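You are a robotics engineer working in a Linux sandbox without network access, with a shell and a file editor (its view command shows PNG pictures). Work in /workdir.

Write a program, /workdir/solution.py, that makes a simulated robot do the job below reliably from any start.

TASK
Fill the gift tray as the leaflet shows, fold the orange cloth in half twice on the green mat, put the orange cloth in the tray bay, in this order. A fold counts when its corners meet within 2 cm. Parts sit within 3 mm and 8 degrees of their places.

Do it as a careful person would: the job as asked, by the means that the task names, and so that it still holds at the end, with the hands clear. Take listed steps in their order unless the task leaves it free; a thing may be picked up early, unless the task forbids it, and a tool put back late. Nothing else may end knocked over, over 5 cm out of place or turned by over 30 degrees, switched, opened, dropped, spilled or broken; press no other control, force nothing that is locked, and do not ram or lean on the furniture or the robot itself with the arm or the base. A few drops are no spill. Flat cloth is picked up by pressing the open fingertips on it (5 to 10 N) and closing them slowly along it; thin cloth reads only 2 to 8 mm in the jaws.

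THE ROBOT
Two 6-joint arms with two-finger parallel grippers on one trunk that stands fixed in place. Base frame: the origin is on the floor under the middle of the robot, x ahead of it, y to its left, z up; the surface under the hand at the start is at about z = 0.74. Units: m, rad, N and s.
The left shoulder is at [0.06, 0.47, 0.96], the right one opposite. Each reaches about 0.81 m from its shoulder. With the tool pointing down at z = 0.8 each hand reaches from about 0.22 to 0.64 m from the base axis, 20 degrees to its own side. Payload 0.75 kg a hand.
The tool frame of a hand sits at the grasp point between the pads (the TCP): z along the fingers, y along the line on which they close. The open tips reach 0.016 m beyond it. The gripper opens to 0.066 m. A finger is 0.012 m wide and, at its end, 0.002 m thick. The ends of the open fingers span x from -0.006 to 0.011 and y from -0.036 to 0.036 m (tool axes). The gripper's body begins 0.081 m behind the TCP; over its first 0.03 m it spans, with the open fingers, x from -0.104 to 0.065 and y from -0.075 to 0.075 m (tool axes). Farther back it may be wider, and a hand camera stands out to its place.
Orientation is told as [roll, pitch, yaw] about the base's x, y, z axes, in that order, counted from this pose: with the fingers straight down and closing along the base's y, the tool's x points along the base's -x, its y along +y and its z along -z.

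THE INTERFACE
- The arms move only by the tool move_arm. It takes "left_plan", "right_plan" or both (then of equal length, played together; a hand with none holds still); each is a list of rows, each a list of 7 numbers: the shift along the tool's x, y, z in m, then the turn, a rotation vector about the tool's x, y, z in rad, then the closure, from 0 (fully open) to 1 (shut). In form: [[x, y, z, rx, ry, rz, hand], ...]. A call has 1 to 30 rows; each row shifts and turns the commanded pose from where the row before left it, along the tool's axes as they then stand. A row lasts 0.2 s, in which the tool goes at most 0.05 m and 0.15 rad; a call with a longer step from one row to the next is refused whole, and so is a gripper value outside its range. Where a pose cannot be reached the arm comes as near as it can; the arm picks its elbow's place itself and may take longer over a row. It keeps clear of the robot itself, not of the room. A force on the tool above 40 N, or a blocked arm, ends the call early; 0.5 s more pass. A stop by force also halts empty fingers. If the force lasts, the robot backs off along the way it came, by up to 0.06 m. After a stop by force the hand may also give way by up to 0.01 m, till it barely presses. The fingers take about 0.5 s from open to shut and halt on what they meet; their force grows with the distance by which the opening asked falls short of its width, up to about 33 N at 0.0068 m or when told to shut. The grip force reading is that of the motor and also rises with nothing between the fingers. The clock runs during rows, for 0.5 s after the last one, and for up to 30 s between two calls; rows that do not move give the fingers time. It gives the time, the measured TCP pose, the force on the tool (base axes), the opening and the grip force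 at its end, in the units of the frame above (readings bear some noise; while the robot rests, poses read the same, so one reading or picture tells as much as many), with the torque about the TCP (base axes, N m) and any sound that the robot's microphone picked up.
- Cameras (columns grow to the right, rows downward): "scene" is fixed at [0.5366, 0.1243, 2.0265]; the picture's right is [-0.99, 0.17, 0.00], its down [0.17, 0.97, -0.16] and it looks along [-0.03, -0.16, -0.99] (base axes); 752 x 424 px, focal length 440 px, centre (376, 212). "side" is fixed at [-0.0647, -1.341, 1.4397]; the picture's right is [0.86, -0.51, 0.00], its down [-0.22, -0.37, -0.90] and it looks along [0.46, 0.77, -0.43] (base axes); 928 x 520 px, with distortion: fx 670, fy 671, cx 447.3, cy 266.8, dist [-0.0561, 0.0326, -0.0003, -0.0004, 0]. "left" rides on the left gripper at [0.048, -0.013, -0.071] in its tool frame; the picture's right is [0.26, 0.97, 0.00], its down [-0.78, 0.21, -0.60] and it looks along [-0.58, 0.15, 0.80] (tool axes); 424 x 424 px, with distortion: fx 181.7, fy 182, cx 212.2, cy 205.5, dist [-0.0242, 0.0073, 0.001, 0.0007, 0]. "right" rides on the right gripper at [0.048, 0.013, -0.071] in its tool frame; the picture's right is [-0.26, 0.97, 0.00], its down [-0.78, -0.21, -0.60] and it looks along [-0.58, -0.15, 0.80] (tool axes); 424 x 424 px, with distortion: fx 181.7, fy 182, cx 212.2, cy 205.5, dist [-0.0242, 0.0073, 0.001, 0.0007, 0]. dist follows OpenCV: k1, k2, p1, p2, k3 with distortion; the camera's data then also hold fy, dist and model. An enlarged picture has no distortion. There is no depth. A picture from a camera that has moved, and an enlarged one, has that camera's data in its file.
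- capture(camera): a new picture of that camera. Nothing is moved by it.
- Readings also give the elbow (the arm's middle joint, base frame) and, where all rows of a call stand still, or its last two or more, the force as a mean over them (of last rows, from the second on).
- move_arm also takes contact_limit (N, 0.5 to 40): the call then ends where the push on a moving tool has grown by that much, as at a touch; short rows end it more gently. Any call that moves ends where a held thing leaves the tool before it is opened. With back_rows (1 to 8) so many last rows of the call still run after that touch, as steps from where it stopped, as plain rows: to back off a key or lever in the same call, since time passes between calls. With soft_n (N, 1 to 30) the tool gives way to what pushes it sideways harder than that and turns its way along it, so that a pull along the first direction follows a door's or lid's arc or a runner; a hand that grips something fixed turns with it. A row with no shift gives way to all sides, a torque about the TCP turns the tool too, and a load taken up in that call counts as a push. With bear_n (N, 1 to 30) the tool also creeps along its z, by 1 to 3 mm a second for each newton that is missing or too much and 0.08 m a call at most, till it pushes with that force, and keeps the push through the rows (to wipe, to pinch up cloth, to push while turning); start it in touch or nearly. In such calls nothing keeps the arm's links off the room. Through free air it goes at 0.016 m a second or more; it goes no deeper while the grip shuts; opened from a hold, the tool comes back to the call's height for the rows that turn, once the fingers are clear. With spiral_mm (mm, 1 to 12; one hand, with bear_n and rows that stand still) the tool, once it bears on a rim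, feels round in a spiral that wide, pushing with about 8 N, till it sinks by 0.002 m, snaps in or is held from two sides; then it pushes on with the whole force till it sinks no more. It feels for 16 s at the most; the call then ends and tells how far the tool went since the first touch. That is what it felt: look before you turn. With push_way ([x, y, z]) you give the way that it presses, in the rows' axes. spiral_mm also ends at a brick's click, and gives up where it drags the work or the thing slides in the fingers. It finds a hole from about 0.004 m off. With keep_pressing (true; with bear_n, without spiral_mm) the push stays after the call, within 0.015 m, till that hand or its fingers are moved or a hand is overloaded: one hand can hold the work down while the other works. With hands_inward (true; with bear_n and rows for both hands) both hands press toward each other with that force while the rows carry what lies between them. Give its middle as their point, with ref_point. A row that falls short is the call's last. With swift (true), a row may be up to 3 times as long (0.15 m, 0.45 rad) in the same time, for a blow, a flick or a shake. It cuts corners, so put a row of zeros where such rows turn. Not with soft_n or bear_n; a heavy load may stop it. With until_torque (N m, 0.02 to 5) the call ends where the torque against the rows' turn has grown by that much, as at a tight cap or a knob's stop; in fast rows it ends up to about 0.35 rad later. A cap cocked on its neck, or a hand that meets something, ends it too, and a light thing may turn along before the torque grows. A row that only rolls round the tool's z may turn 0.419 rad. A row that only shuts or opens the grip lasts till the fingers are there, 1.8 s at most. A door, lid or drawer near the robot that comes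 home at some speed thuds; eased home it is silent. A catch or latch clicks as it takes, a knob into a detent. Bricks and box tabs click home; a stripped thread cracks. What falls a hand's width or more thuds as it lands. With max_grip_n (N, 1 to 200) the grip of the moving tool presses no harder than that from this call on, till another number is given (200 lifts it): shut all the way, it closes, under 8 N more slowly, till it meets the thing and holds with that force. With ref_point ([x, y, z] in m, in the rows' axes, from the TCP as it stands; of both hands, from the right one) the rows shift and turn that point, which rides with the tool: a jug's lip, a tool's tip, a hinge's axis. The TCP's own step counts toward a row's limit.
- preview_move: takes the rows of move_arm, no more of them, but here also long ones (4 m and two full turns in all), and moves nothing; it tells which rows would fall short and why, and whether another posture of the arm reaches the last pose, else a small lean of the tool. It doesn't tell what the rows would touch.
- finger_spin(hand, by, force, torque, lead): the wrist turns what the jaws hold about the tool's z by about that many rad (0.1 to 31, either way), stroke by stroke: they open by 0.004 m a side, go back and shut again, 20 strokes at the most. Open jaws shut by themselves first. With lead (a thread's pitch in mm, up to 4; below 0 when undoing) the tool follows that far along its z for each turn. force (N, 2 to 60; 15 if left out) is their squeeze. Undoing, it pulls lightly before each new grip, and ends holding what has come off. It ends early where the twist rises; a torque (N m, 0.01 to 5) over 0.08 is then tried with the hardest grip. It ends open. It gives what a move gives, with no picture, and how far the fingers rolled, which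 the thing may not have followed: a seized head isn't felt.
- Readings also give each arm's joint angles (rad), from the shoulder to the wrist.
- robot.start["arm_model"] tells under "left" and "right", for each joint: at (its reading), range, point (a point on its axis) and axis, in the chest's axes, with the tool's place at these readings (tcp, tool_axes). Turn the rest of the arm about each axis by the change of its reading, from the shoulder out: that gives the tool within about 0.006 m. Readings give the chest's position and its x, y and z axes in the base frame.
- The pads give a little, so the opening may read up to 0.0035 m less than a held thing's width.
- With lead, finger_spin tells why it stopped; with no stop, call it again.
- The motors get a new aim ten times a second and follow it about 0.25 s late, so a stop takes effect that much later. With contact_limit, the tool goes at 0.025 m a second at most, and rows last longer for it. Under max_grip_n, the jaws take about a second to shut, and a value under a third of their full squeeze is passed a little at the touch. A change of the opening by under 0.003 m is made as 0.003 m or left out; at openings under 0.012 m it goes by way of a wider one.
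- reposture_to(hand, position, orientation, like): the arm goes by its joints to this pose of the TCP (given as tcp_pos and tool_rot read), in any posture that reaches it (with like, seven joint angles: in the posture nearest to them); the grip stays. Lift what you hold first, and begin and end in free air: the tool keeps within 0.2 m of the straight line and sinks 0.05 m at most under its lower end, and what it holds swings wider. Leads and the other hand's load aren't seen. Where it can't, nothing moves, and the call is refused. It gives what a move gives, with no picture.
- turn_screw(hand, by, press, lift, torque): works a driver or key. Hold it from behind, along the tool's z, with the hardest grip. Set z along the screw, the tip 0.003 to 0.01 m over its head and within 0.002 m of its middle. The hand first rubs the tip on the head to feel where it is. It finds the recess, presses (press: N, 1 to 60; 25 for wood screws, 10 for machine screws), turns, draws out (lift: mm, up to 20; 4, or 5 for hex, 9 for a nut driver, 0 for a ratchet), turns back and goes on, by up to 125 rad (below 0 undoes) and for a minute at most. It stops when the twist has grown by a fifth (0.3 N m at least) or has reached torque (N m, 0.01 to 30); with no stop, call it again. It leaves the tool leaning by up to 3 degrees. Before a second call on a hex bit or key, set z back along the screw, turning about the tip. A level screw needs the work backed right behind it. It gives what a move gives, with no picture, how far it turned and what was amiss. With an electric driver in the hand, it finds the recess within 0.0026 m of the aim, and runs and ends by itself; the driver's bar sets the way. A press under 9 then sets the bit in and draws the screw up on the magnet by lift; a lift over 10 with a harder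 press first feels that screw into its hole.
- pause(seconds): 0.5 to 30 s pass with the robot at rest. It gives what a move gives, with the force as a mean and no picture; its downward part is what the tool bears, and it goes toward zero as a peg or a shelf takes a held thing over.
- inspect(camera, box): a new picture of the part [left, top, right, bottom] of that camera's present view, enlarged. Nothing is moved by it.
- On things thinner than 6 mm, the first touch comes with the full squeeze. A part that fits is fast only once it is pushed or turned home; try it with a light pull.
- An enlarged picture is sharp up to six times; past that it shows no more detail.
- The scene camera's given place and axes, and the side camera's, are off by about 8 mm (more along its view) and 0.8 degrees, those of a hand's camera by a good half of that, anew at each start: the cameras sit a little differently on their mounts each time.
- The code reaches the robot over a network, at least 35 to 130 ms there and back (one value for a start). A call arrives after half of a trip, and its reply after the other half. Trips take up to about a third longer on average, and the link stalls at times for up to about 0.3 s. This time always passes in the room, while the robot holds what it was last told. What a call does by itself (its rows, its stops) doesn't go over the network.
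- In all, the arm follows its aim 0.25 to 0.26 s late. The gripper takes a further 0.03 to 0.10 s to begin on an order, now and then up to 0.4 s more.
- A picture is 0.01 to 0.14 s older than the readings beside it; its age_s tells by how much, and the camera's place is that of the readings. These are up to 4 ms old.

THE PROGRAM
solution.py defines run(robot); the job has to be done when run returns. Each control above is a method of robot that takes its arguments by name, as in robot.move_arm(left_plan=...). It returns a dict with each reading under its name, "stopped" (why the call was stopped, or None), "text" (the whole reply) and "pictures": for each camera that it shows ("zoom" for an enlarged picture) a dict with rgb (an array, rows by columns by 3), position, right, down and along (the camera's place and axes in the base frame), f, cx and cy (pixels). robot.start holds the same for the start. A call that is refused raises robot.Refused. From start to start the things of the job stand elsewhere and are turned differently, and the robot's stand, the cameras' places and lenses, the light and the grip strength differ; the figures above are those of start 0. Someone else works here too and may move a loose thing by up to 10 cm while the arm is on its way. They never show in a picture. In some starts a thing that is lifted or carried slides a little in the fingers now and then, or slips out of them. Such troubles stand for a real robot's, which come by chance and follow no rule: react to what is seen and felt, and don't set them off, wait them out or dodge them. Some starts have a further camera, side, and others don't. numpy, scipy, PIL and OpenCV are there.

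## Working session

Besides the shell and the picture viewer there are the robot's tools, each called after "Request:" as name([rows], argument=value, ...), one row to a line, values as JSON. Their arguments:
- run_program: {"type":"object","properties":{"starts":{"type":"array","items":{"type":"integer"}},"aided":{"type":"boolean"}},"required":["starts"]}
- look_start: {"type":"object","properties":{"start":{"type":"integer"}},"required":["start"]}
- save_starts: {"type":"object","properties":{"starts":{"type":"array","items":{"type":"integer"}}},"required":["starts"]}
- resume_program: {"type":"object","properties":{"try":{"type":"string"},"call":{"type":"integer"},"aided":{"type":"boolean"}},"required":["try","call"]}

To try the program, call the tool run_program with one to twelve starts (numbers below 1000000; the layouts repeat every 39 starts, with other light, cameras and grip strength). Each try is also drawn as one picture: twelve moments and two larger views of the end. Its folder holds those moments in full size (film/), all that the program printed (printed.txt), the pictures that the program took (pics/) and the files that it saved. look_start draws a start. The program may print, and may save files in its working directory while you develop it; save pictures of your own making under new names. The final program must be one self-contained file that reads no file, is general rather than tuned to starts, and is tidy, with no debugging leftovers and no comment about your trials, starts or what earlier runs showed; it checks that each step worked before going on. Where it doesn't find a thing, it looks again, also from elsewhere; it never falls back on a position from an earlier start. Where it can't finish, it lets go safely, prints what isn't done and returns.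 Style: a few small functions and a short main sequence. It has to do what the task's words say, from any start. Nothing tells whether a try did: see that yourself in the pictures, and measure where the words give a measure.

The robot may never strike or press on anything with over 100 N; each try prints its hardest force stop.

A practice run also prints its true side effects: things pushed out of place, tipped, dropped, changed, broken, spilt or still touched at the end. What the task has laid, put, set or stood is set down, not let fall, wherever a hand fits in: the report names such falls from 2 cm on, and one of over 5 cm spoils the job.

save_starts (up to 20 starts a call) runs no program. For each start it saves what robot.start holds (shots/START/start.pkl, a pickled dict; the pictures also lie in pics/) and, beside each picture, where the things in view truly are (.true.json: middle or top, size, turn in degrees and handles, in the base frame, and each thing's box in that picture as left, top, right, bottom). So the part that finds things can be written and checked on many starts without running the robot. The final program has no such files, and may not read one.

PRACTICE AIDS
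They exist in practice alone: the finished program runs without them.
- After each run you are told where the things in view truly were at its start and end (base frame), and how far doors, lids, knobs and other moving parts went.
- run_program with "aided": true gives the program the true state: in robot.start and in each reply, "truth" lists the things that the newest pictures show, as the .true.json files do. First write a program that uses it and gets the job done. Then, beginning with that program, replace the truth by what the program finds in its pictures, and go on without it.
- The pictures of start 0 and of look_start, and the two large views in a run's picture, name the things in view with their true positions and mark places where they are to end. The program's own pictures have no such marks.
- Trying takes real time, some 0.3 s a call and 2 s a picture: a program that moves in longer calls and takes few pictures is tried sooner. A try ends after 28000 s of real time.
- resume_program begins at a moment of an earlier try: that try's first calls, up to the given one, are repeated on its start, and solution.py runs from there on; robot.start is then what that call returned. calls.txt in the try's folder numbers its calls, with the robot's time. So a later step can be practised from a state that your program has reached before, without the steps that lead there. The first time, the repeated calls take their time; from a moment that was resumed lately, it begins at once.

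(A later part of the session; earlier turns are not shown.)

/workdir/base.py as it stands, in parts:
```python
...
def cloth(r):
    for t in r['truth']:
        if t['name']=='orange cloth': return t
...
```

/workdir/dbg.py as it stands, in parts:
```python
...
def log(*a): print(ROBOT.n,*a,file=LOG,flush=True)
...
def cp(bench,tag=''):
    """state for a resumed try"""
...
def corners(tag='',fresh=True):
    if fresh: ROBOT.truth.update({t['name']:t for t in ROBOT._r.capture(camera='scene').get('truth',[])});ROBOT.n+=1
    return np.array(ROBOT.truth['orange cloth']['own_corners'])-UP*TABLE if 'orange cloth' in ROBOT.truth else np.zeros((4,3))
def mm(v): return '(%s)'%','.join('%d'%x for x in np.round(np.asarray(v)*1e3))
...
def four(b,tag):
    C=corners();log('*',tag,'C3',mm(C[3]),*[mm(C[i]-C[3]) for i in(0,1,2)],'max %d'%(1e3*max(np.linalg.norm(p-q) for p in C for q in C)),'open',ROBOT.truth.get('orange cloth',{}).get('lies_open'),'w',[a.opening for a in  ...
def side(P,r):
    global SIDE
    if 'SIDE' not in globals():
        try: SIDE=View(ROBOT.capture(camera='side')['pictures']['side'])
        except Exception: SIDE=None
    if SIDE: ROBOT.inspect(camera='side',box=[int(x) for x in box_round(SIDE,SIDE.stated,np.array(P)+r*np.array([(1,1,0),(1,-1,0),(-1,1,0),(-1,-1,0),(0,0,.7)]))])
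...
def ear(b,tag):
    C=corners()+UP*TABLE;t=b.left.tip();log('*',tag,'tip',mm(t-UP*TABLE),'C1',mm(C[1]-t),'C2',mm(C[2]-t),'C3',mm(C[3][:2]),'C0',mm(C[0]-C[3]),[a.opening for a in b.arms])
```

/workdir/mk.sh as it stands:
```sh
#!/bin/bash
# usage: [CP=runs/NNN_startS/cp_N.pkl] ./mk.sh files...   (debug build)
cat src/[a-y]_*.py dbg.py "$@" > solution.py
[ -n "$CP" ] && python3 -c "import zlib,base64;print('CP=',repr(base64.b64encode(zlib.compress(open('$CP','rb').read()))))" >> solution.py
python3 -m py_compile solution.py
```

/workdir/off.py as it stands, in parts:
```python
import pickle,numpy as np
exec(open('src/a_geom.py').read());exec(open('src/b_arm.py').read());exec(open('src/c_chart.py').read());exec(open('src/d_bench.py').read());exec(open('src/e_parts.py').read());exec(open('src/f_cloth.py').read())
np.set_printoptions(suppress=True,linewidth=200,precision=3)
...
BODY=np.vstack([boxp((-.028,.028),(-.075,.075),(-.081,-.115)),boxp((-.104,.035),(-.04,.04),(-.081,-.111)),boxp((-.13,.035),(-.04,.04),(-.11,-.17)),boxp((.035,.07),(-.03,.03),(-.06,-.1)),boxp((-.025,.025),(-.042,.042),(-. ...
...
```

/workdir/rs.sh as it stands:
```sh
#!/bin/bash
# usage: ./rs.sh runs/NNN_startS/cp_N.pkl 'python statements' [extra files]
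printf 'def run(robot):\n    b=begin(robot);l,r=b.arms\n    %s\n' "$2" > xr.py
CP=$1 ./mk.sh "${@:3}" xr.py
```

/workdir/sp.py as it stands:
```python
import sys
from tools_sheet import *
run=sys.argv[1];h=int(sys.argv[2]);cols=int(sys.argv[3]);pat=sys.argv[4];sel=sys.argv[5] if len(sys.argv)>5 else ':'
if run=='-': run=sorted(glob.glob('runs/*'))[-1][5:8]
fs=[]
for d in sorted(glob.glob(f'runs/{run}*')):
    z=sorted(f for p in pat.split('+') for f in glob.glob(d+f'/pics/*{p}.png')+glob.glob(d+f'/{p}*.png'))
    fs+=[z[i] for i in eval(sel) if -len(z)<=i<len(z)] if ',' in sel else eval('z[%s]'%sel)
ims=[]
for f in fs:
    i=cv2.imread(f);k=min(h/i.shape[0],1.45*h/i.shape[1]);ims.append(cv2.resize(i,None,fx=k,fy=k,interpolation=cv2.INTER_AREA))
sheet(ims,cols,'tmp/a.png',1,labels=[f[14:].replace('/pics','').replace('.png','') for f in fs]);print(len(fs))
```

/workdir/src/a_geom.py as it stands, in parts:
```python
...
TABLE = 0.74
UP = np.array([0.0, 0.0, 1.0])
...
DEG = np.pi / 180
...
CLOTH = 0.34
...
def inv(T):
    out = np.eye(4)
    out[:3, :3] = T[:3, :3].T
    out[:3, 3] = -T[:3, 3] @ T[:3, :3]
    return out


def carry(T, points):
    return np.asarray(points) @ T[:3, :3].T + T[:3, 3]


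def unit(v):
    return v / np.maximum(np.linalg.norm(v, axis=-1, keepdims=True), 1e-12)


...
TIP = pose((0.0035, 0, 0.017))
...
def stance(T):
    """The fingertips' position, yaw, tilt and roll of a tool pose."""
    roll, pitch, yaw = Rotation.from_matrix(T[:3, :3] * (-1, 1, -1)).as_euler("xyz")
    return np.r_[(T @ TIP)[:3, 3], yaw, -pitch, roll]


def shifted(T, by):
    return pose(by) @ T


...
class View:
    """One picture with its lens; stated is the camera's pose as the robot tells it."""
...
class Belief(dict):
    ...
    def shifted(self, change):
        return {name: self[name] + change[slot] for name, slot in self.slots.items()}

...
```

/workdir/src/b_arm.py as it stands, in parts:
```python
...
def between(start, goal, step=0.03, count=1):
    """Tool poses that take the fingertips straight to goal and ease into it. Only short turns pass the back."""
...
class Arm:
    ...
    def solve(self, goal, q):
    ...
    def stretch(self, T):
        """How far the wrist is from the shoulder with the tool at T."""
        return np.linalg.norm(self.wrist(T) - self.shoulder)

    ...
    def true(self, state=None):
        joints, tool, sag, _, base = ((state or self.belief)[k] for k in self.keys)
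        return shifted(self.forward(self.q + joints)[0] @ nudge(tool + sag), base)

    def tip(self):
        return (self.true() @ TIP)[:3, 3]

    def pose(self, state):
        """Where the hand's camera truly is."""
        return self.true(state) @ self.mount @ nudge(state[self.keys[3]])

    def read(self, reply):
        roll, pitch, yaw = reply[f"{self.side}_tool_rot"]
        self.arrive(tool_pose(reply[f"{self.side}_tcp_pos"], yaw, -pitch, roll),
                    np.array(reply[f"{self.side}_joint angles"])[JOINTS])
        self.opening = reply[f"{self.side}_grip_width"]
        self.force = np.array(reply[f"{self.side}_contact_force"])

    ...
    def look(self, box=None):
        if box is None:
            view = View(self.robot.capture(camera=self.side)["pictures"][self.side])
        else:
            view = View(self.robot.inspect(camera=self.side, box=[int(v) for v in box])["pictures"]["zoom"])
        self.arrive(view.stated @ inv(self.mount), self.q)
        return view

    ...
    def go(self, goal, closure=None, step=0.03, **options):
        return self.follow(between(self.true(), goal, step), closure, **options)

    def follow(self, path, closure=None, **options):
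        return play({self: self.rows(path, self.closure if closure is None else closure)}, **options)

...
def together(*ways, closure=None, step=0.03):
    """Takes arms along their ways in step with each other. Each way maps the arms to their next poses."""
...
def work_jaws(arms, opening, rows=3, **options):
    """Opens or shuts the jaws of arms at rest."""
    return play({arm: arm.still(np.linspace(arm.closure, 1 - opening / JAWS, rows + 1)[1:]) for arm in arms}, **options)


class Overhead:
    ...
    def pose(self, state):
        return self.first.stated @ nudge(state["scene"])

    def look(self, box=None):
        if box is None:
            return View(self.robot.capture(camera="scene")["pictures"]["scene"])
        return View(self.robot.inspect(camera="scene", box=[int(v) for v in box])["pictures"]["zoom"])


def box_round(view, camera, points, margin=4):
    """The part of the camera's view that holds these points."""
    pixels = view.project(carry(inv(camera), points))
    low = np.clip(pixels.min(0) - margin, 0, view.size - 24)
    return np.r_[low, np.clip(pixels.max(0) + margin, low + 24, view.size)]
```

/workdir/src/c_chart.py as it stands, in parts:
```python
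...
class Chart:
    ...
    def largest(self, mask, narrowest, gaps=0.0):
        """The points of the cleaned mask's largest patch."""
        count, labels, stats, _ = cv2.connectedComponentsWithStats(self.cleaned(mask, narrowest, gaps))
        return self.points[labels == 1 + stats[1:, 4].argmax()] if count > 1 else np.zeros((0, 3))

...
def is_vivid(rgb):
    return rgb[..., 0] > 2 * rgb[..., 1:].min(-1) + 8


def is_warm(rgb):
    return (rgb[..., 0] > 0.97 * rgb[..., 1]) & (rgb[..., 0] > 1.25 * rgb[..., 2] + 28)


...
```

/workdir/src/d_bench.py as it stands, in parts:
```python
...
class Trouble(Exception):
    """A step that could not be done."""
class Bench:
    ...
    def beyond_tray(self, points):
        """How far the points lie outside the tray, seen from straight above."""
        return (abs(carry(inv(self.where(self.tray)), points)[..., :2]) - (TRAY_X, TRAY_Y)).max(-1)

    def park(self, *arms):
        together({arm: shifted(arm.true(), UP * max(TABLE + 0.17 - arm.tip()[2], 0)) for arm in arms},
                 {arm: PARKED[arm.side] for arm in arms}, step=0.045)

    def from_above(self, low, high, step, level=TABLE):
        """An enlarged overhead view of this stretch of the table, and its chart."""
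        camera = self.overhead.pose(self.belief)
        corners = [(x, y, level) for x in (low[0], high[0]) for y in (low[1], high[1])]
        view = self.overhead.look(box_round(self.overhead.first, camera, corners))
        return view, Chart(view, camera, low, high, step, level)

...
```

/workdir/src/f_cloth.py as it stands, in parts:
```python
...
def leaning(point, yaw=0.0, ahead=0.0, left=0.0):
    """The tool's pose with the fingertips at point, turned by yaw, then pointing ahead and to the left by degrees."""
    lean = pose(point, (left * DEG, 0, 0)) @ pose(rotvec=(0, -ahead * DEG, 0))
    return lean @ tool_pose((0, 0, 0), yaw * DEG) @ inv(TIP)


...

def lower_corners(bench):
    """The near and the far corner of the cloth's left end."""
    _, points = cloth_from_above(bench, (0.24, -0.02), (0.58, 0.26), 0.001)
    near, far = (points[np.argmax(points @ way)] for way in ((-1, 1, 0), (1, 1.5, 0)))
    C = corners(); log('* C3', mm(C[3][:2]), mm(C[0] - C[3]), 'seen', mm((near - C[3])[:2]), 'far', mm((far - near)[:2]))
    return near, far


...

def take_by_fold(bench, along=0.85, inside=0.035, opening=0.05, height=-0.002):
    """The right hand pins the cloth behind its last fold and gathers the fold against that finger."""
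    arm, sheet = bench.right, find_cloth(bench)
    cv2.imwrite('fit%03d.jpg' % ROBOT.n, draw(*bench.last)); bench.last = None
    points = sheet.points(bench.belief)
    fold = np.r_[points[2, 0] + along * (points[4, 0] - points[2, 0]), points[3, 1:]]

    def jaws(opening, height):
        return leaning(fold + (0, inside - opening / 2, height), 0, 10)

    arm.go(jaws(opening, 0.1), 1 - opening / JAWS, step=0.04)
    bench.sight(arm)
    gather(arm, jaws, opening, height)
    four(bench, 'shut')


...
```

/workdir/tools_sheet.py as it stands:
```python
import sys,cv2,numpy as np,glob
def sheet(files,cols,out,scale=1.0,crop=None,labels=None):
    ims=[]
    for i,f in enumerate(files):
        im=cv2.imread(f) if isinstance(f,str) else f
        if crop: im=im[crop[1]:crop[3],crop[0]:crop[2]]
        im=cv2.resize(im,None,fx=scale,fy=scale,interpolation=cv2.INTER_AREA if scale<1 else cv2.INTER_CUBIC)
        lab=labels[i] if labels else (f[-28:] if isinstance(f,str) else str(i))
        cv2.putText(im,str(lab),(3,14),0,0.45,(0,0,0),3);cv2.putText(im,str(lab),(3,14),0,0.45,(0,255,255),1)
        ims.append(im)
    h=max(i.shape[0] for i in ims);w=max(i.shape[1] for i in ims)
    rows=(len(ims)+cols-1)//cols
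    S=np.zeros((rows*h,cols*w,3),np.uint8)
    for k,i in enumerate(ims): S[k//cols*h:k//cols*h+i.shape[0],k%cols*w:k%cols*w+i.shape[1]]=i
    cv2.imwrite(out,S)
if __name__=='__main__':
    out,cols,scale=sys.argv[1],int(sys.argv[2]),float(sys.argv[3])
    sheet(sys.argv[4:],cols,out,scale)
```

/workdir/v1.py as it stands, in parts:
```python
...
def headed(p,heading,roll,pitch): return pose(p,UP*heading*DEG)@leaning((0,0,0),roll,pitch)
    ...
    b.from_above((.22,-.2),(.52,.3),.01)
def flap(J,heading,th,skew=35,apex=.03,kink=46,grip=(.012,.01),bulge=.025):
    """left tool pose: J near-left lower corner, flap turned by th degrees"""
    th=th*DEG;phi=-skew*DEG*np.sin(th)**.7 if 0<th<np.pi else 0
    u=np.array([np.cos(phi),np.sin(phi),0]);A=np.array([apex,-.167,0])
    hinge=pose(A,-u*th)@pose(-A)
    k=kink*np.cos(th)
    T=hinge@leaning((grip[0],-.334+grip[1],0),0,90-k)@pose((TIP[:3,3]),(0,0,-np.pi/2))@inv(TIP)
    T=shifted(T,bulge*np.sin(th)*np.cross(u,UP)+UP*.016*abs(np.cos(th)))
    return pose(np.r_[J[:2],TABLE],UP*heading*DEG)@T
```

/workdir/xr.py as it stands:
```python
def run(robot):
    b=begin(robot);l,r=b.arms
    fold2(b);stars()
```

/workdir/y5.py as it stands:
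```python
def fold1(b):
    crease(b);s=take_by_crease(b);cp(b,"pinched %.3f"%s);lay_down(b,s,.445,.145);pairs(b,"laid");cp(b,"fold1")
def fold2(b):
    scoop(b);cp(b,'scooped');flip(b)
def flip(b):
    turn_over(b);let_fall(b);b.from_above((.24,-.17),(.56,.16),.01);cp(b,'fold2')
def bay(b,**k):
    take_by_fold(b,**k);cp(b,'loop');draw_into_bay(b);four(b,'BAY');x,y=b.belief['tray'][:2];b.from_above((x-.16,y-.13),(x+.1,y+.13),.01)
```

```bash
cd /workdir && cat >> v1.py <<'E'
def conical(b,skew=35,**k):
    l,r=b.arms
    together({l:headed((.345,-.095,TABLE+.03),-5,102,46),r:leaning((.47,-.075,TABLE+.02),95,3,0)},step=.01)
    work_jaws([r],.02,1);r.go(shifted(r.true(),UP*.05),step=.015);b.park(r)
    ear(b,'alone');side([(.4,-.03,TABLE+.02)],.14)
    near,far=lower_corners(b);ahead=unit(far-near);hd=np.arctan2(ahead[1],ahead[0])/DEG
    log('* hd',hd,mm(stance(flap(near,hd,15,skew,**k))[:3]))
    l.go(flap(near,hd,20,skew,**k),step=.01)
    for a,c in((20,60),(60,95),(95,125),(125,155),(155,180)):
        l.follow([flap(near,hd,t,skew,**k) for t in np.linspace(a,c,int((c-a)/3))[1:]])
        ear(b,'th %d'%c);side([(.4,.06,TABLE+.04)],.15)
    b.from_above((.24,-.1),(.56,.26),.01)
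E
./rs.sh runs/120_start1/cp_195.pkl 'scoop(b);cp(b,"scooped");conical(b);stars()' y5.py v1.py
```

```text
(no output)
```

Request:
resume_program(try="120_start1", call=195, aided=true)

```text
start 1: the program ran to its end; ended at 339 s after 43 calls; force stops 0; side effects: gift cloth is still touched; picture: runs/131_start1/film.png
truly, at the start (base frame, m): incense stand middle [0.493, -0.096, 0.757], turned 58.0 degrees; blue powder jar middle [0.398, -0.11, 0.765], turned -89.0 degrees; brass bell middle [0.353, -0.034, 0.779], turned 152.0 degrees; green powder jar middle [0.579, -0.018, 0.765], turned -121.0 degrees; brass candlestick middle [0.477, -0.012, 0.763], turned -71.0 degrees; white candle middle [0.261, -0.127, 0.765], turned -165.0 degrees; stubby incense stick middle [0.26, -0.024, 0.758], turned -95.0 degrees; orange cloth middle [0.484, 0.206, 0.742], its own corners [[0.321, 0.377, 0.74], [0.307, 0.048, 0.74], [0.647, 0.033, 0.74], [0.661, 0.363, 0.74]], 100% lying open; green mat top [0.547, 0.02, 0.74], turned -90.0 degrees; tray bay top [0.365, -0.285, 0.745], turned -90.0 degrees; red-lined gift tray middle [0.396, -0.285, 0.752], turned -90.0 degrees
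truly, at the end (base frame, m): incense stand middle [0.511, -0.191, 0.769], turned 57.0 degrees; blue powder jar middle [0.511, -0.232, 0.777], turned -80.0 degrees; brass bell middle [0.513, -0.283, 0.791], turned 151.0 degrees; green powder jar middle [0.511, -0.331, 0.777], turned 148.0 degrees; brass candlestick middle [0.512, -0.377, 0.775], turned -56.0 degrees; white candle middle [0.513, -0.377, 0.807], turned -166.0 degrees; stubby incense stick middle [0.512, -0.191, 0.792], turned -96.0 degrees; orange cloth middle [0.388, 0.126, 0.749], its own corners [[0.317, 0.204, 0.741], [0.334, 0.209, 0.764], [0.337, 0.222, 0.762], [0.317, 0.198, 0.74]], 23% lying open; green mat top [0.547, 0.02, 0.74], turned -90.0 degrees; tray bay top [0.365, -0.285, 0.745], turned -90.0 degrees; gold parcel middle [0.337, -0.675, 0.757], turned -85.0 degrees; wick packet middle [0.447, -0.675, 0.755], turned -93.0 degrees; teal box lid flap middle [0.412, -0.783, 0.741], turned to 0.0 degrees (shut 90.0, open 0.0); teal box left lid wing middle [0.276, -0.896, 0.741], turned to 0.0 degrees (shut 90.0, open 0.0); teal box lid middle [0.412, -0.899, 0.741], turned to 0.0 degrees (shut 90.0, open 0.0)
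truly, parts that move: teal box lid flap turns from 90 (shut) to 0 (open) degrees: 0 at the start, 0 to 0 on the way, 0 at the end; teal box left lid wing turns from 90 (shut) to 0 (open) degrees: 0 at the start, 0 to 0 on the way, 0 at the end; teal box lid turns from 90 (shut) to 0 (open) degrees: 0 at the start, 0 to 0 on the way, 0 at the end
203 WRIST left 55 0.568 [  76.   59.   52.  -51.   58. -168.]
207 * tri 3 (13,4,7) (16,4,3) C2 (354,-127,21) C1 (-1,5,-1)
207 WRIST left 56 0.585 [  71.   68.   42.  -49.   56. -173.]
210 WRIST left 56 0.584 [  73.   66.   44.  -50.   57. -172.]
212 * shut tip (385,-114,33) C1 (-22,-9,0) C2 (-20,-14,-1) C3 (311,199) C0 (3,3,1) [0.0017, 0.0017]
218 * alone tip (347,-96,29) C1 (-24,-10,4) C2 (-22,-15,3) C3 (319,209) C0 (5,5,0) [0.0017, 0.0196]
221 * C3 (319,209) (5,5,0) seen (16,6) far (158,-7)
221 * hd -2.536761738159984 (332,-110,796)
224 * th 60 tip (363,-68,132) C1 (-18,0,5) C2 (-15,-6,8) C3 (320,199) C0 (4,2,0) [0.0017, 0.0196]
227 * th 95 tip (410,-9,140) C1 (-15,2,5) C2 (-10,-2,10) C3 (320,199) C0 (4,2,0) [0.0017, 0.0196]
230 * th 125 tip (443,65,128) C1 (-16,2,4) C2 (-6,3,10) C3 (320,198) C0 (3,2,0) [0.0017, 0.0196]
233 * th 155 tip (440,154,79) C1 (-16,3,5) C2 (-6,10,8) C3 (319,198) C0 (4,2,0) [0.0017, 0.0196]
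236 * th 180 tip (353,204,20) C1 (-19,5,5) C2 (-16,18,3) C3 (317,198) C0 (0,5,1) [0.0017, 0.0196]
```

```bash
cd /workdir && python3 sp.py - 300 4 zoom -8:
```

```text
8
```

View /workdir/tmp/a.png

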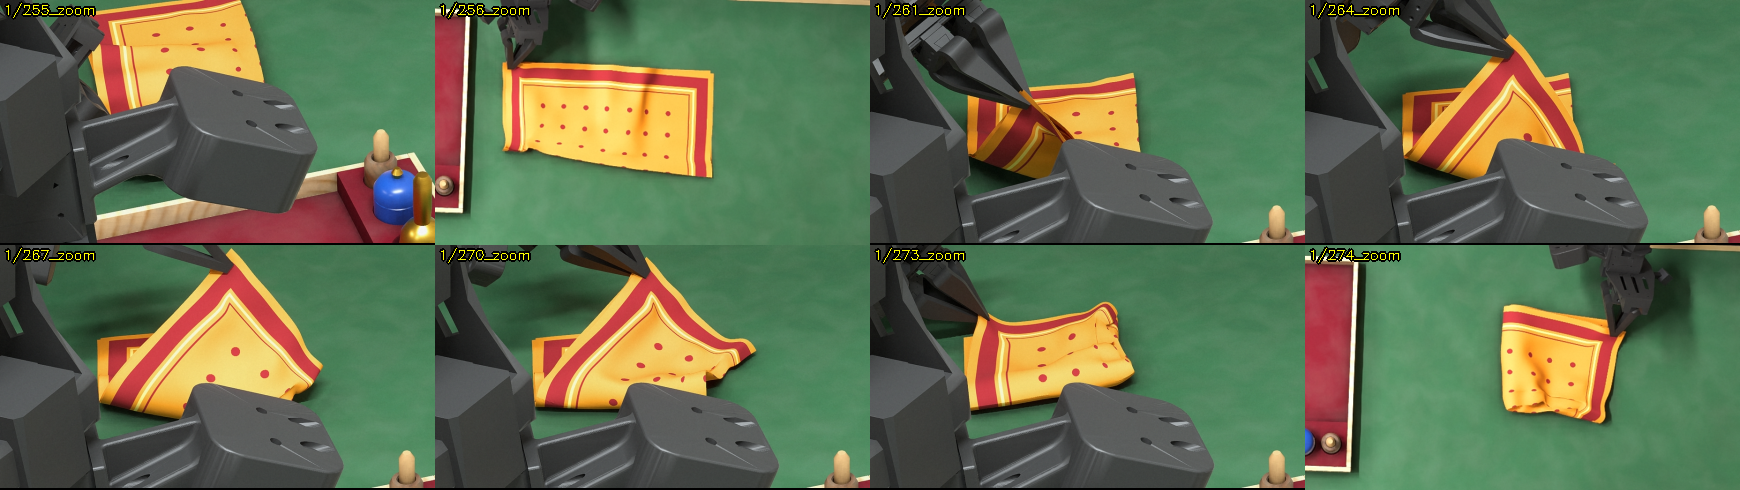

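```bash
cd /workdir && cat >> v1.py <<'E'
def close(b,arm,r=.04):
    v=View(ROBOT.start['pictures'][arm.side]);arm.look(box_round(v,arm.pose(b.belief),arm.tip()+r*np.array([(1,1,0),(1,-1,0),(-1,1,0),(-1,-1,0),(0,0,1),(0,0,-1)])))
def injaw(b,tag):
    C=corners()+UP*TABLE;T=b.left.true()@TIP;d=T[:3,:3].T@(C[1]-C[2]);log('*',tag,'C1-C2 tool',mm(d),'C2',mm(carry(inv(T),C[2])),'C3',mm(C[3][:2]),b.left.opening)
def alone(b):
    l,r=b.arms
    together({l:headed((.345,-.105,TABLE+.03),-5,102,46),r:leaning((.47,-.085,TABLE+.02),95,3,0)},step=.01)
    work_jaws([r],.02,1);r.go(shifted(r.true(),UP*.05),step=.015);b.park(r)
    b.J=lower_corners(b);cp(b,'alone')
def cone(b,skew=35,pics=True,**k):
    l,r=b.arms
    near,far=b.J;ahead=unit(far-near);hd=np.arctan2(ahead[1],ahead[0])/DEG
    injaw(b,'0');pics and l.look()
    l.go(flap(near,hd,20,skew,**k),step=.01)
    for a,c in((20,60),(60,95),(95,125),(125,155),(155,180)):
        l.follow([flap(near,hd,t,skew,**k) for t in np.linspace(a,c,int((c-a)/3))[1:]])
        injaw(b,'th %d'%c);pics and l.look()
    side([l.tip()],.04);b.from_above(l.tip()[:2]-.05,l.tip()[:2]+.05,.01)
E
./rs.sh runs/120_start1/cp_195.pkl 'scoop(b);alone(b);cone(b,bulge=.012);stars()' y5.py v1.py
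```

```text
(no output)
```

Request:
resume_program(try="120_start1", call=195, aided=true)

```text
start 1: the program ran to its end; ended at 340 s after 44 calls; force stops 0; side effects: gift cloth is still touched; picture: runs/132_start1/film.png
truly, at the start (base frame, m): incense stand middle [0.493, -0.096, 0.757], turned 58.0 degrees; blue powder jar middle [0.398, -0.11, 0.765], turned -89.0 degrees; brass bell middle [0.353, -0.034, 0.779], turned 152.0 degrees; green powder jar middle [0.579, -0.018, 0.765], turned -121.0 degrees; brass candlestick middle [0.477, -0.012, 0.763], turned -71.0 degrees; white candle middle [0.261, -0.127, 0.765], turned -165.0 degrees; stubby incense stick middle [0.26, -0.024, 0.758], turned -95.0 degrees; orange cloth middle [0.484, 0.206, 0.742], its own corners [[0.321, 0.377, 0.74], [0.307, 0.048, 0.74], [0.647, 0.033, 0.74], [0.661, 0.363, 0.74]], 100% lying open; green mat top [0.547, 0.02, 0.74], turned -90.0 degrees; tray bay top [0.365, -0.285, 0.745], turned -90.0 degrees; red-lined gift tray middle [0.396, -0.285, 0.752], turned -90.0 degrees
truly, at the end (base frame, m): incense stand middle [0.511, -0.191, 0.769], turned 57.0 degrees; blue powder jar middle [0.511, -0.232, 0.777], turned -80.0 degrees; brass bell middle [0.513, -0.283, 0.791], turned 151.0 degrees; green powder jar middle [0.511, -0.331, 0.777], turned 148.0 degrees; brass candlestick middle [0.512, -0.377, 0.775], turned -56.0 degrees; white candle middle [0.513, -0.377, 0.807], turned -166.0 degrees; stubby incense stick middle [0.512, -0.191, 0.792], turned -96.0 degrees; orange cloth middle [0.395, 0.127, 0.747], its own corners [[0.322, 0.213, 0.74], [0.34, 0.208, 0.764], [0.343, 0.218, 0.762], [0.321, 0.207, 0.74]], 23%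 lying open; green mat top [0.547, 0.02, 0.74], turned -90.0 degrees; tray bay top [0.365, -0.285, 0.745], turned -90.0 degrees; gold parcel middle [0.337, -0.675, 0.757], turned -85.0 degrees; wick packet middle [0.447, -0.675, 0.755], turned -93.0 degrees; teal box lid flap middle [0.412, -0.783, 0.741], turned to 0.0 degrees (shut 90.0, open 0.0); teal box left lid wing middle [0.276, -0.896, 0.741], turned to 0.0 degrees (shut 90.0, open 0.0); teal box lid middle [0.412, -0.899, 0.741], turned to 0.0 degrees (shut 90.0, open 0.0)
truly, parts that move: teal box lid flap turns from 90 (shut) to 0 (open) degrees: 0 at the start, 0 to 0 on the way, 0 at the end; teal box left lid wing turns from 90 (shut) to 0 (open) degrees: 0 at the start, 0 to 0 on the way, 0 at the end; teal box lid turns from 90 (shut) to 0 (open) degrees: 0 at the start, 0 to 0 on the way, 0 at the end
203 WRIST left 55 0.568 [  76.   60.   52.  -51.   58. -168.]
207 * tri 3 (11,3,2) (12,4,-1) C2 (354,-127,21) C1 (-1,5,-1)
207 WRIST left 56 0.585 [  72.   68.   41.  -50.   56. -173.]
210 WRIST left 56 0.585 [  73.   66.   44.  -50.   57. -171.]
212 * shut tip (383,-117,29) C1 (-19,-5,5) C2 (-17,-11,4) C3 (312,200) C0 (3,3,1) [0.0017, 0.0017]
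219 * C3 (319,209) (5,5,0) seen (17,6) far (158,-7)
220 * 0 C1-C2 tool (-6,0,-3) C2 (11,10,-16) C3 (319,209) 0.0017
224 * th 60 C1-C2 tool (-6,0,-3) C2 (8,8,-10) C3 (324,208) 0.0017
227 * th 95 C1-C2 tool (-7,0,-3) C2 (6,5,-10) C3 (324,208) 0.0017
230 * th 125 C1-C2 tool (-8,0,-3) C2 (5,1,-10) C3 (324,207) 0.0017
233 * th 155 C1-C2 tool (-9,1,-3) C2 (6,-5,-9) C3 (323,207) 0.0017
236 * th 180 C1-C2 tool (-10,0,-3) C2 (12,-8,-10) C3 (321,207) 0.0017
```

```bash
cd /workdir && python3 sp.py - 420 4 zoom+left -8:
```

```text
8
```

View /workdir/tmp/a.png

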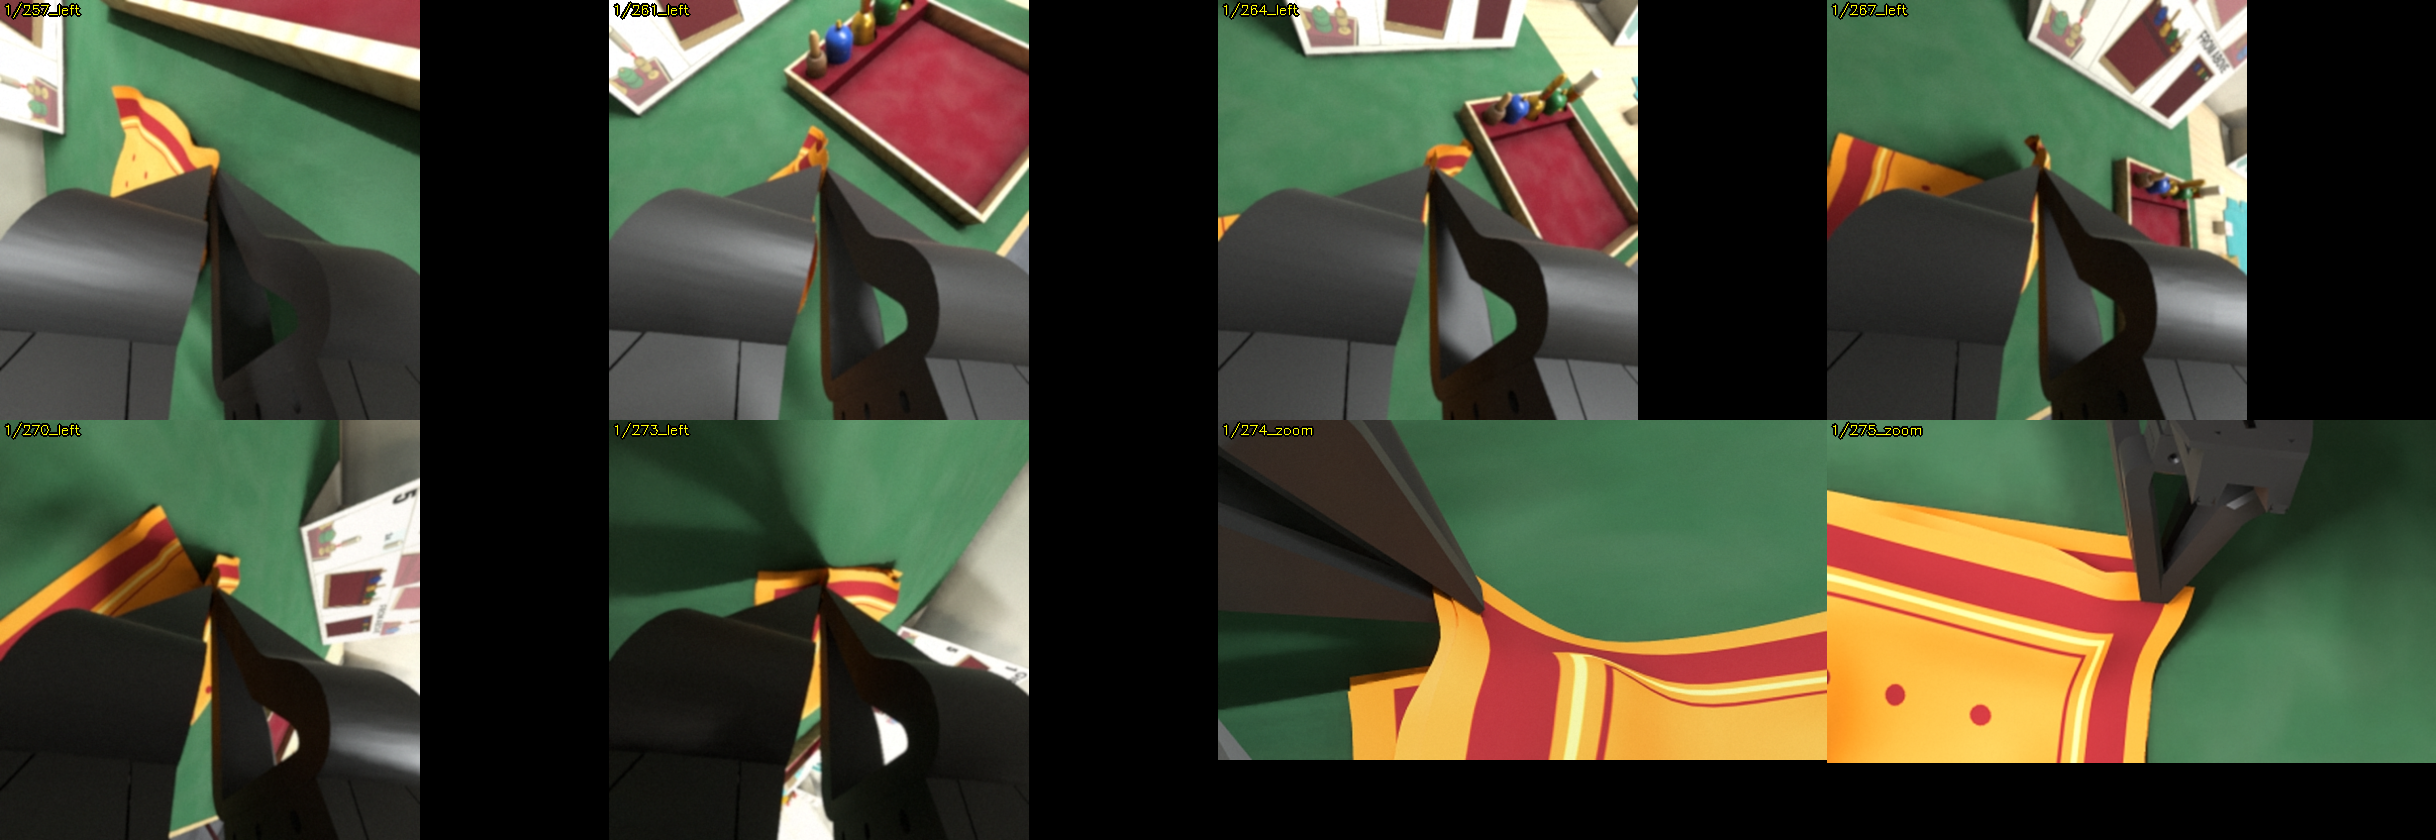

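```bash
cd /workdir && cp src/f_cloth.py old/f_cloth_v4.py && python3 - <<'E'
s=open('src/f_cloth.py').read()
a=s.index('def lower_corners(bench)');b=s.index('def take_by_fold')
new='''def corner_from_above(bench, guess, way, reach=0.05):
    """The cloth's corner near guess that points this way, seen from above on the level of guess."""
    _, chart = bench.from_above(guess[:2] - reach, guess[:2] + reach, 0.0007, guess[2])
    points = chart.largest(is_warm(chart.rgb) & (bench.beyond_tray(chart.points) > 0.005), 0.002)
    if len(points) < 300:
        raise Trouble("a corner of the cloth was not found")
    return points[np.argmax(points @ way)]


def tip_from_above(bench, arm):
    """Where the overhead camera shows the ends of the shut fingers, which lie on the cloth."""
    tip, way = arm.tip(), unit(arm.true()[:3, 2] * (1, 1, 0))
    _, chart = bench.from_above(tip[:2] - 0.03, tip[:2] + 0.03, 0.0005, tip[2])
    points = chart.largest(chart.rgb[..., 0] < 0.45 * np.percentile(chart.rgb[..., 0], 90), 0.003)
    points = chart.largest((chart.rgb[..., 0] < 95) & (chart.rgb[..., 1] < 1.2 * chart.rgb[..., 0] + 4) & ~is_vivid(chart.rgb), 0.003)
    along = points @ way
    end = points[along > along.max(initial=0) - 0.004]
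    seen = end.mean(0) + 0.002 * way if len(end) else tip
    log('* tip seen', mm(seen - tip))
    return seen if np.linalg.norm(seen - tip) < 0.015 else tip


def flap(corner, heading, grip, angle, skew=35, bulge=0.012):
    """The left hand's pose with the cloth's right half turned up by angle. It rolls over as a cone, tip first."""
    rise, apex = max(np.sin(angle * DEG), 0), pose((0.03, -CLOTH / 2 + 0.003, 0))
    hinge = pose(rotvec=-UP * skew * DEG * rise ** 0.7)[:3, 0]
    flat = leaning((grip[0], grip[1] + 0.006 - CLOTH, 0), 90, 90 - 46 * np.cos(angle * DEG))
    T = apex @ pose(rotvec=-hinge * angle * DEG) @ inv(apex) @ flat
    return pose(corner, UP * heading) @ shifted(T, bulge * rise * np.cross(hinge, UP) + UP * 0.016 * abs(np.cos(angle * DEG)))


def turn_over(bench, beyond=(0.004, 0.008, 0)):
    """The right hand lets go. The left one turns the right half over and brings its corner onto the lower one."""
    left, right = bench.arms
    together({left: headed((0.345, -0.105, TABLE + 0.03), -5, 102, 46), right: leaning((0.47, -0.085, TABLE + 0.02), 95, 3)},
             step=0.01)
    work_jaws([right], 0.02, 1)
    bench.park(right)
    held = corner_from_above(bench, left.tip() + (-0.01, -0.01, 0.005), (-0.6, -1, 0))
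    corner = corner_from_above(bench, np.r_[held[:2] + (0, 0.32), TABLE], (-1, 1, 0), 0.09)
    heading = np.arctan2(*(corner - held)[1::-1]) - 90 * DEG
    grip = carry(pose(rotvec=-UP * heading), tip_from_above(bench, left) - held)
    C = corners(); log('* alone grip', mm(grip), 'hd %.1f' % (heading / DEG), 'K', mm(held - C[2] - UP * TABLE), mm(C[1] - C[2]), 'J', mm((corner - C[3])[:2]), mm(C[0] - C[3]), 'len %.3f' % np.linalg.norm(corner - held))
    left.follow(between(left.true(), flap(corner, heading, grip, 20), 0.01)
                + [flap(corner, heading, grip, angle) for angle in range(23, 96, 3)])
    corner = corner_from_above(bench, corner, (-1, 1, 0))
    C = corners(); log('* J', mm((corner - C[3])[:2]), mm(C[0] - C[3]))
    left.follow([flap(corner, heading, grip, angle) for angle in [*range(98, 174, 3), 175, 176, 176]])
    miss = tip_from_above(bench, left) - left.tip()
    goal = shifted(flap(corner, heading, grip, 180), beyond - miss - UP * 0.004)
    left.go(goal, step=0.005)
    log('* miss', mm(left.tip() - (goal @ TIP)[:3, 3])); four(bench, 'turned'); side([left.tip() + (.03, -.03, 0)], .07)
    cp(bench, 'turned')


def let_fall(bench):
    """The left hand opens and slides its lower finger out from under the corner."""
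    left = bench.left
    T = left.true()
    back = -unit(T[:3, 2] * (1, 1, 0))
    work_jaws([left], 0.012, 1)
    together({left: shifted(T, 0.028 * back + UP * 0.004)}, {left: shifted(T, 0.028 * back + UP * 0.04)}, step=0.01)
    four(bench, 'free'); side([(T @ TIP)[:3, 3] + (.03, -.03, 0)], .07)
    together({left: shifted(T, UP * 0.15)}, {left: headed((0.3, 0.3, 0.96), 0, -90, 0)}, step=0.04)
    bench.park(left)
    four(bench, 'FOLD2')


'''
open('src/f_cloth.py','w').write(s[:a]+new+s[b:])
v=open('v1.py').read().replace('def flap(','def flap0(');open('v1.py','w').write(v)
exec(open('off.py').read());exec(v)
for th in(0,40,90,150,180): print(abs(flap(np.array([.31,.2,.74]),0,(.012,.01),th)-flap0((.31,.2),0,th,bulge=.012)).max())
E
```

```text
1.6081226496766364e-16
1.5265566588595902e-16
1.1102230246251565e-16
8.881784197001252e-16
8.883593119460408e-12
```

```bash
cd /workdir && sed -i '/0.45 \* np.percentile/d' src/f_cloth.py && ./rs.sh runs/120_start1/cp_195.pkl 'scoop(b);flip(b);bay(b);stars()' y5.py
```

```text
(no output)
```

Request:
resume_program(try="120_start1", call=195, aided=true)

```text
start 1: the program ran to its end; ended at 377 s after 55 calls; force stops 0; side effects: none; picture: runs/133_start1/film.png
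truly, at the start (base frame, m): incense stand middle [0.493, -0.096, 0.757], turned 58.0 degrees; blue powder jar middle [0.398, -0.11, 0.765], turned -89.0 degrees; brass bell middle [0.353, -0.034, 0.779], turned 152.0 degrees; green powder jar middle [0.579, -0.018, 0.765], turned -121.0 degrees; brass candlestick middle [0.477, -0.012, 0.763], turned -71.0 degrees; white candle middle [0.261, -0.127, 0.765], turned -165.0 degrees; stubby incense stick middle [0.26, -0.024, 0.758], turned -95.0 degrees; orange cloth middle [0.484, 0.206, 0.742], its own corners [[0.321, 0.377, 0.74], [0.307, 0.048, 0.74], [0.647, 0.033, 0.74], [0.661, 0.363, 0.74]], 100% lying open; green mat top [0.547, 0.02, 0.74], turned -90.0 degrees; tray bay top [0.365, -0.285, 0.745], turned -90.0 degrees; red-lined gift tray middle [0.396, -0.285, 0.752], turned -90.0 degrees
truly, at the end (base frame, m): incense stand middle [0.511, -0.191, 0.769], turned 57.0 degrees; blue powder jar middle [0.511, -0.232, 0.777], turned -80.0 degrees; brass bell middle [0.513, -0.283, 0.791], turned 151.0 degrees; green powder jar middle [0.511, -0.331, 0.777], turned 148.0 degrees; brass candlestick middle [0.512, -0.377, 0.775], turned -56.0 degrees; white candle middle [0.513, -0.377, 0.807], turned -166.0 degrees; stubby incense stick middle [0.512, -0.191, 0.792], turned -96.0 degrees; orange cloth middle [0.388, 0.135, 0.746], its own corners [[0.307, 0.212, 0.741], [0.321, 0.206, 0.747], [0.323, 0.218, 0.749], [0.303, 0.203, 0.74]], 23% lying open; green mat top [0.547, 0.02, 0.74], turned -90.0 degrees; tray bay top [0.365, -0.285, 0.745], turned -90.0 degrees; gold parcel middle [0.337, -0.675, 0.757], turned -85.0 degrees; wick packet middle [0.447, -0.675, 0.755], turned -93.0 degrees;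 teal box lid flap middle [0.412, -0.783, 0.741], turned to 0.0 degrees (shut 90.0, open 0.0); teal box left lid wing middle [0.276, -0.896, 0.741], turned to 0.0 degrees (shut 90.0, open 0.0); teal box lid middle [0.412, -0.899, 0.741], turned to 0.0 degrees (shut 90.0, open 0.0)
truly, parts that move: teal box lid flap turns from 90 (shut) to 0 (open) degrees: 0 at the start, 0 to 0 on the way, 0 at the end; teal box left lid wing turns from 90 (shut) to 0 (open) degrees: 0 at the start, 0 to 0 on the way, 0 at the end; teal box lid turns from 90 (shut) to 0 (open) degrees: 0 at the start, 0 to 0 on the way, 0 at the end
203 WRIST left 55 0.568 [  76.   59.   52.  -51.   58. -168.]
207 * tri 3 (10,2,2) (14,2,-5) C2 (355,-127,22) C1 (-2,5,-1)
207 WRIST left 56 0.586 [  72.   69.   41.  -49.   56. -173.]
210 WRIST left 56 0.585 [  73.   67.   43.  -50.   57. -171.]
212 * shut tip (383,-117,31) C1 (-21,-3,7) C2 (-19,-10,6) C3 (312,199) C0 (3,3,1) [0.0014, 0.0017]
219 * tip seen (-2,1,0)
220 * alone grip (7,10,-5) hd -0.2 K (9,1,-2) (-3,7,1) J (17,7) (5,6,0) len 0.330
223 * J (16,7) (4,5,0)
225 * tip seen (7,-1,0)
226 * miss (3,0,1)
227 * turned C3 (307,205,0) (3,8,1) (24,4,18) (28,15,14) max 34 open 0.23 w [0.0017, 0.0196]
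231 * free C3 (303,203,0) (4,9,1) (18,4,7) (21,16,9) max 27 open 0.23 w [0.0115, 0.0196]
235 * FOLD2 C3 (303,203,0) (4,9,1) (18,4,7) (20,16,8) max 26 open 0.23 w [0.0115, 0.0196]
237 WRIST right 59 0.65 [56. 60. 25. -8. 86. 57.]
239 WRIST right 77 0.644 [56. 65. 25. -8. 77. 58.]
240 WRIST right 73 0.665 [58. 70.  9. -8. 84. 58.]
242 * shut C3 (303,203,0) (4,9,1) (18,3,7) (20,15,9) max 26 open 0.23 w [0.0115, 0.0]
245 * drag C3 (303,203,0) (4,9,1) (18,3,7) (20,15,9) max 26 open 0.23 w [0.0115, 0.0]
249 * BAY C3 (303,203,0) (4,9,1) (18,3,7) (20,15,9) max 26 open 0.23 w [0.0115, 0.0241]
```

```bash
cd /workdir && python3 sp.py - 240 5 zoom -10:
```

```text
10
```

View /workdir/tmp/a.png

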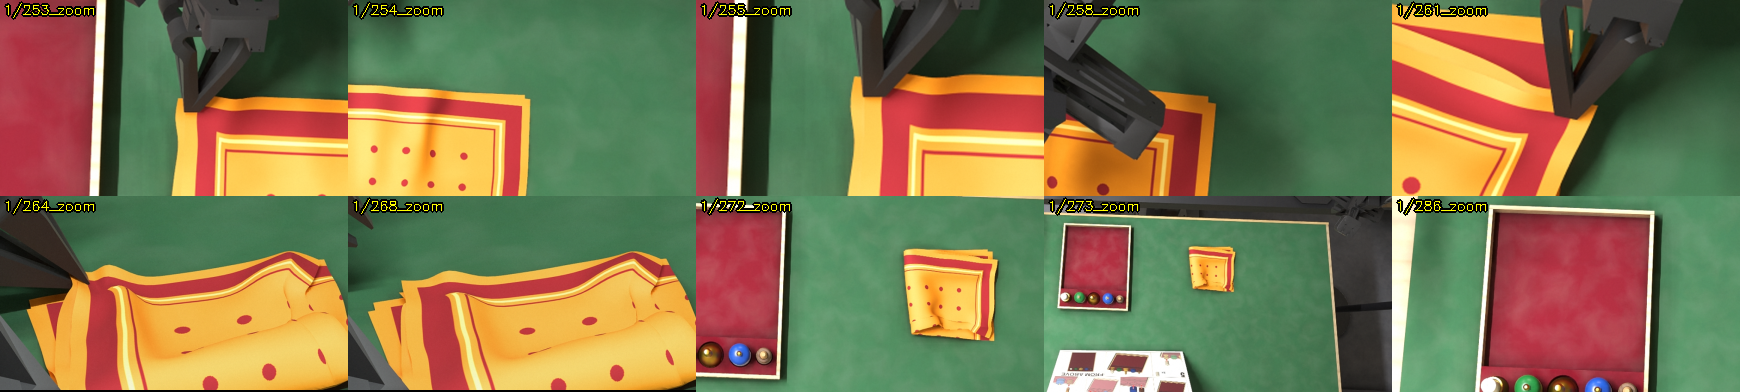

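```bash
cd /workdir && python3 - <<'E'
s=open('src/f_cloth.py').read()
s=s.replace("def flap(corner, heading, grip, angle, skew=35, bulge=0.012):","def flap(corner, heading, grip, angle, skew=35, bulge=0.012, late=2.0):")
s=s.replace("skew * DEG * rise ** 0.7)","skew * DEG * rise ** (0.7 if angle < 90 else late))")
s=s.replace("def turn_over(bench, beyond=(0.004, 0.008, 0)):","def turn_over(bench, beyond=(0.0, 0.004, 0), **k):")
s=s.replace("flap(corner, heading, grip, 20)","flap(corner, heading, grip, 20, **k)").replace("grip, angle) for","grip, angle, **k) for")
s=s.replace("""[*range(98, 174, 3), 175, 176, 176]])
    miss""","""[*range(98, 165, 3), 166, 167, 167]])
    side([(.4, .1, .78)], .12)
    corner = corner_from_above(bench, corner, (-1, 1, 0))
    C = corners(); log('* J', mm((corner - C[3])[:2]), mm(C[0] - C[3]), mm(C[3]))
    miss""")
s=s.replace("log('* J', mm((corner - C[3])[:2]), mm(C[0] - C[3]))\n","log('* J', mm((corner - C[3])[:2]), mm(C[0] - C[3]), mm(C[3]))\n")
open('src/f_cloth.py','w').write(s)
exec(open('off.py').read())
def plat(T):
    a=carry(T,BODY);return 1e3*np.maximum(a[:,0]-.17,a[:,2]-.84).min()
for late in(2,3):
  q=np.array([72,68,41,-50,56,-173])*DEG
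  for th in range(15,181,15):
    T=flap(np.array([.32,.21,.74]),0,(.008,.01),th,late=late);q=L.solve(T,q);z=T[:3,2]
    if th>80:print(th,np.round(stance(T)[:3]-UP*TABLE,3),'pitch %d head %d'%(np.arccos(-z[2])/DEG,np.arctan2(z[1],z[0])/DEG),np.round(q/DEG)[3:],'plat %d low %d st %.3f'%(plat(T),1e3*(carry(T,BODY)[:,2].min()-TABLE),L.stretch(T)))
E
./rs.sh runs/120_start1/cp_195.pkl 'scoop(b);flip(b);stars()' y5.py
```

```text
90 [ 0.402 -0.008  0.141] pitch 54 head -35 [-95.  22. -68.] plat 31 low 104 st 0.425
105 [0.42  0.029 0.143] pitch 55 head -28 [-96.  26. -53.] plat 37 low 100 st 0.410
120 [0.423 0.079 0.138] pitch 56 head -16 [-95.  36. -35.] plat 27 low 91 st 0.389
135 [0.406 0.132 0.122] pitch 55 head -3 [-87.  46. -15.] plat 17 low 83 st 0.368
150 [0.372 0.172 0.093] pitch 52 head 7 [-77.  51.   6.] plat 7 low 75 st 0.352
165 [0.341 0.193 0.056] pitch 46 head 9 [-74.  48.  29.] plat 12 low 59 st 0.332
180 [0.328 0.2   0.016] pitch 44 head 0 [-91.  40.  61.] plat 11 low 27 st 0.302
90 [ 0.402 -0.008  0.141] pitch 54 head -35 [-95.  22. -68.] plat 31 low 104 st 0.425
105 [0.418 0.032 0.145] pitch 56 head -26 [-98.  29. -50.] plat 34 low 98 st 0.407
120 [0.413 0.089 0.141] pitch 59 head -12 [-94.  43. -29.] plat 15 low 84 st 0.383
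135 [0.384 0.141 0.123] pitch 59 head 4 [-81.  57.  -9.] plat 3 low 74 st 0.372
150 [0.35  0.174 0.093] pitch 54 head 15 [-70.  60.   9.] plat 2 low 70 st 0.365
165 [0.331 0.192 0.056] pitch 47 head 13 [-70.  51.  29.] plat 10 low 58 st 0.339
180 [0.328 0.2   0.016] pitch 44 head 0 [-91.  40.  61.] plat 11 low 27 st 0.302
```

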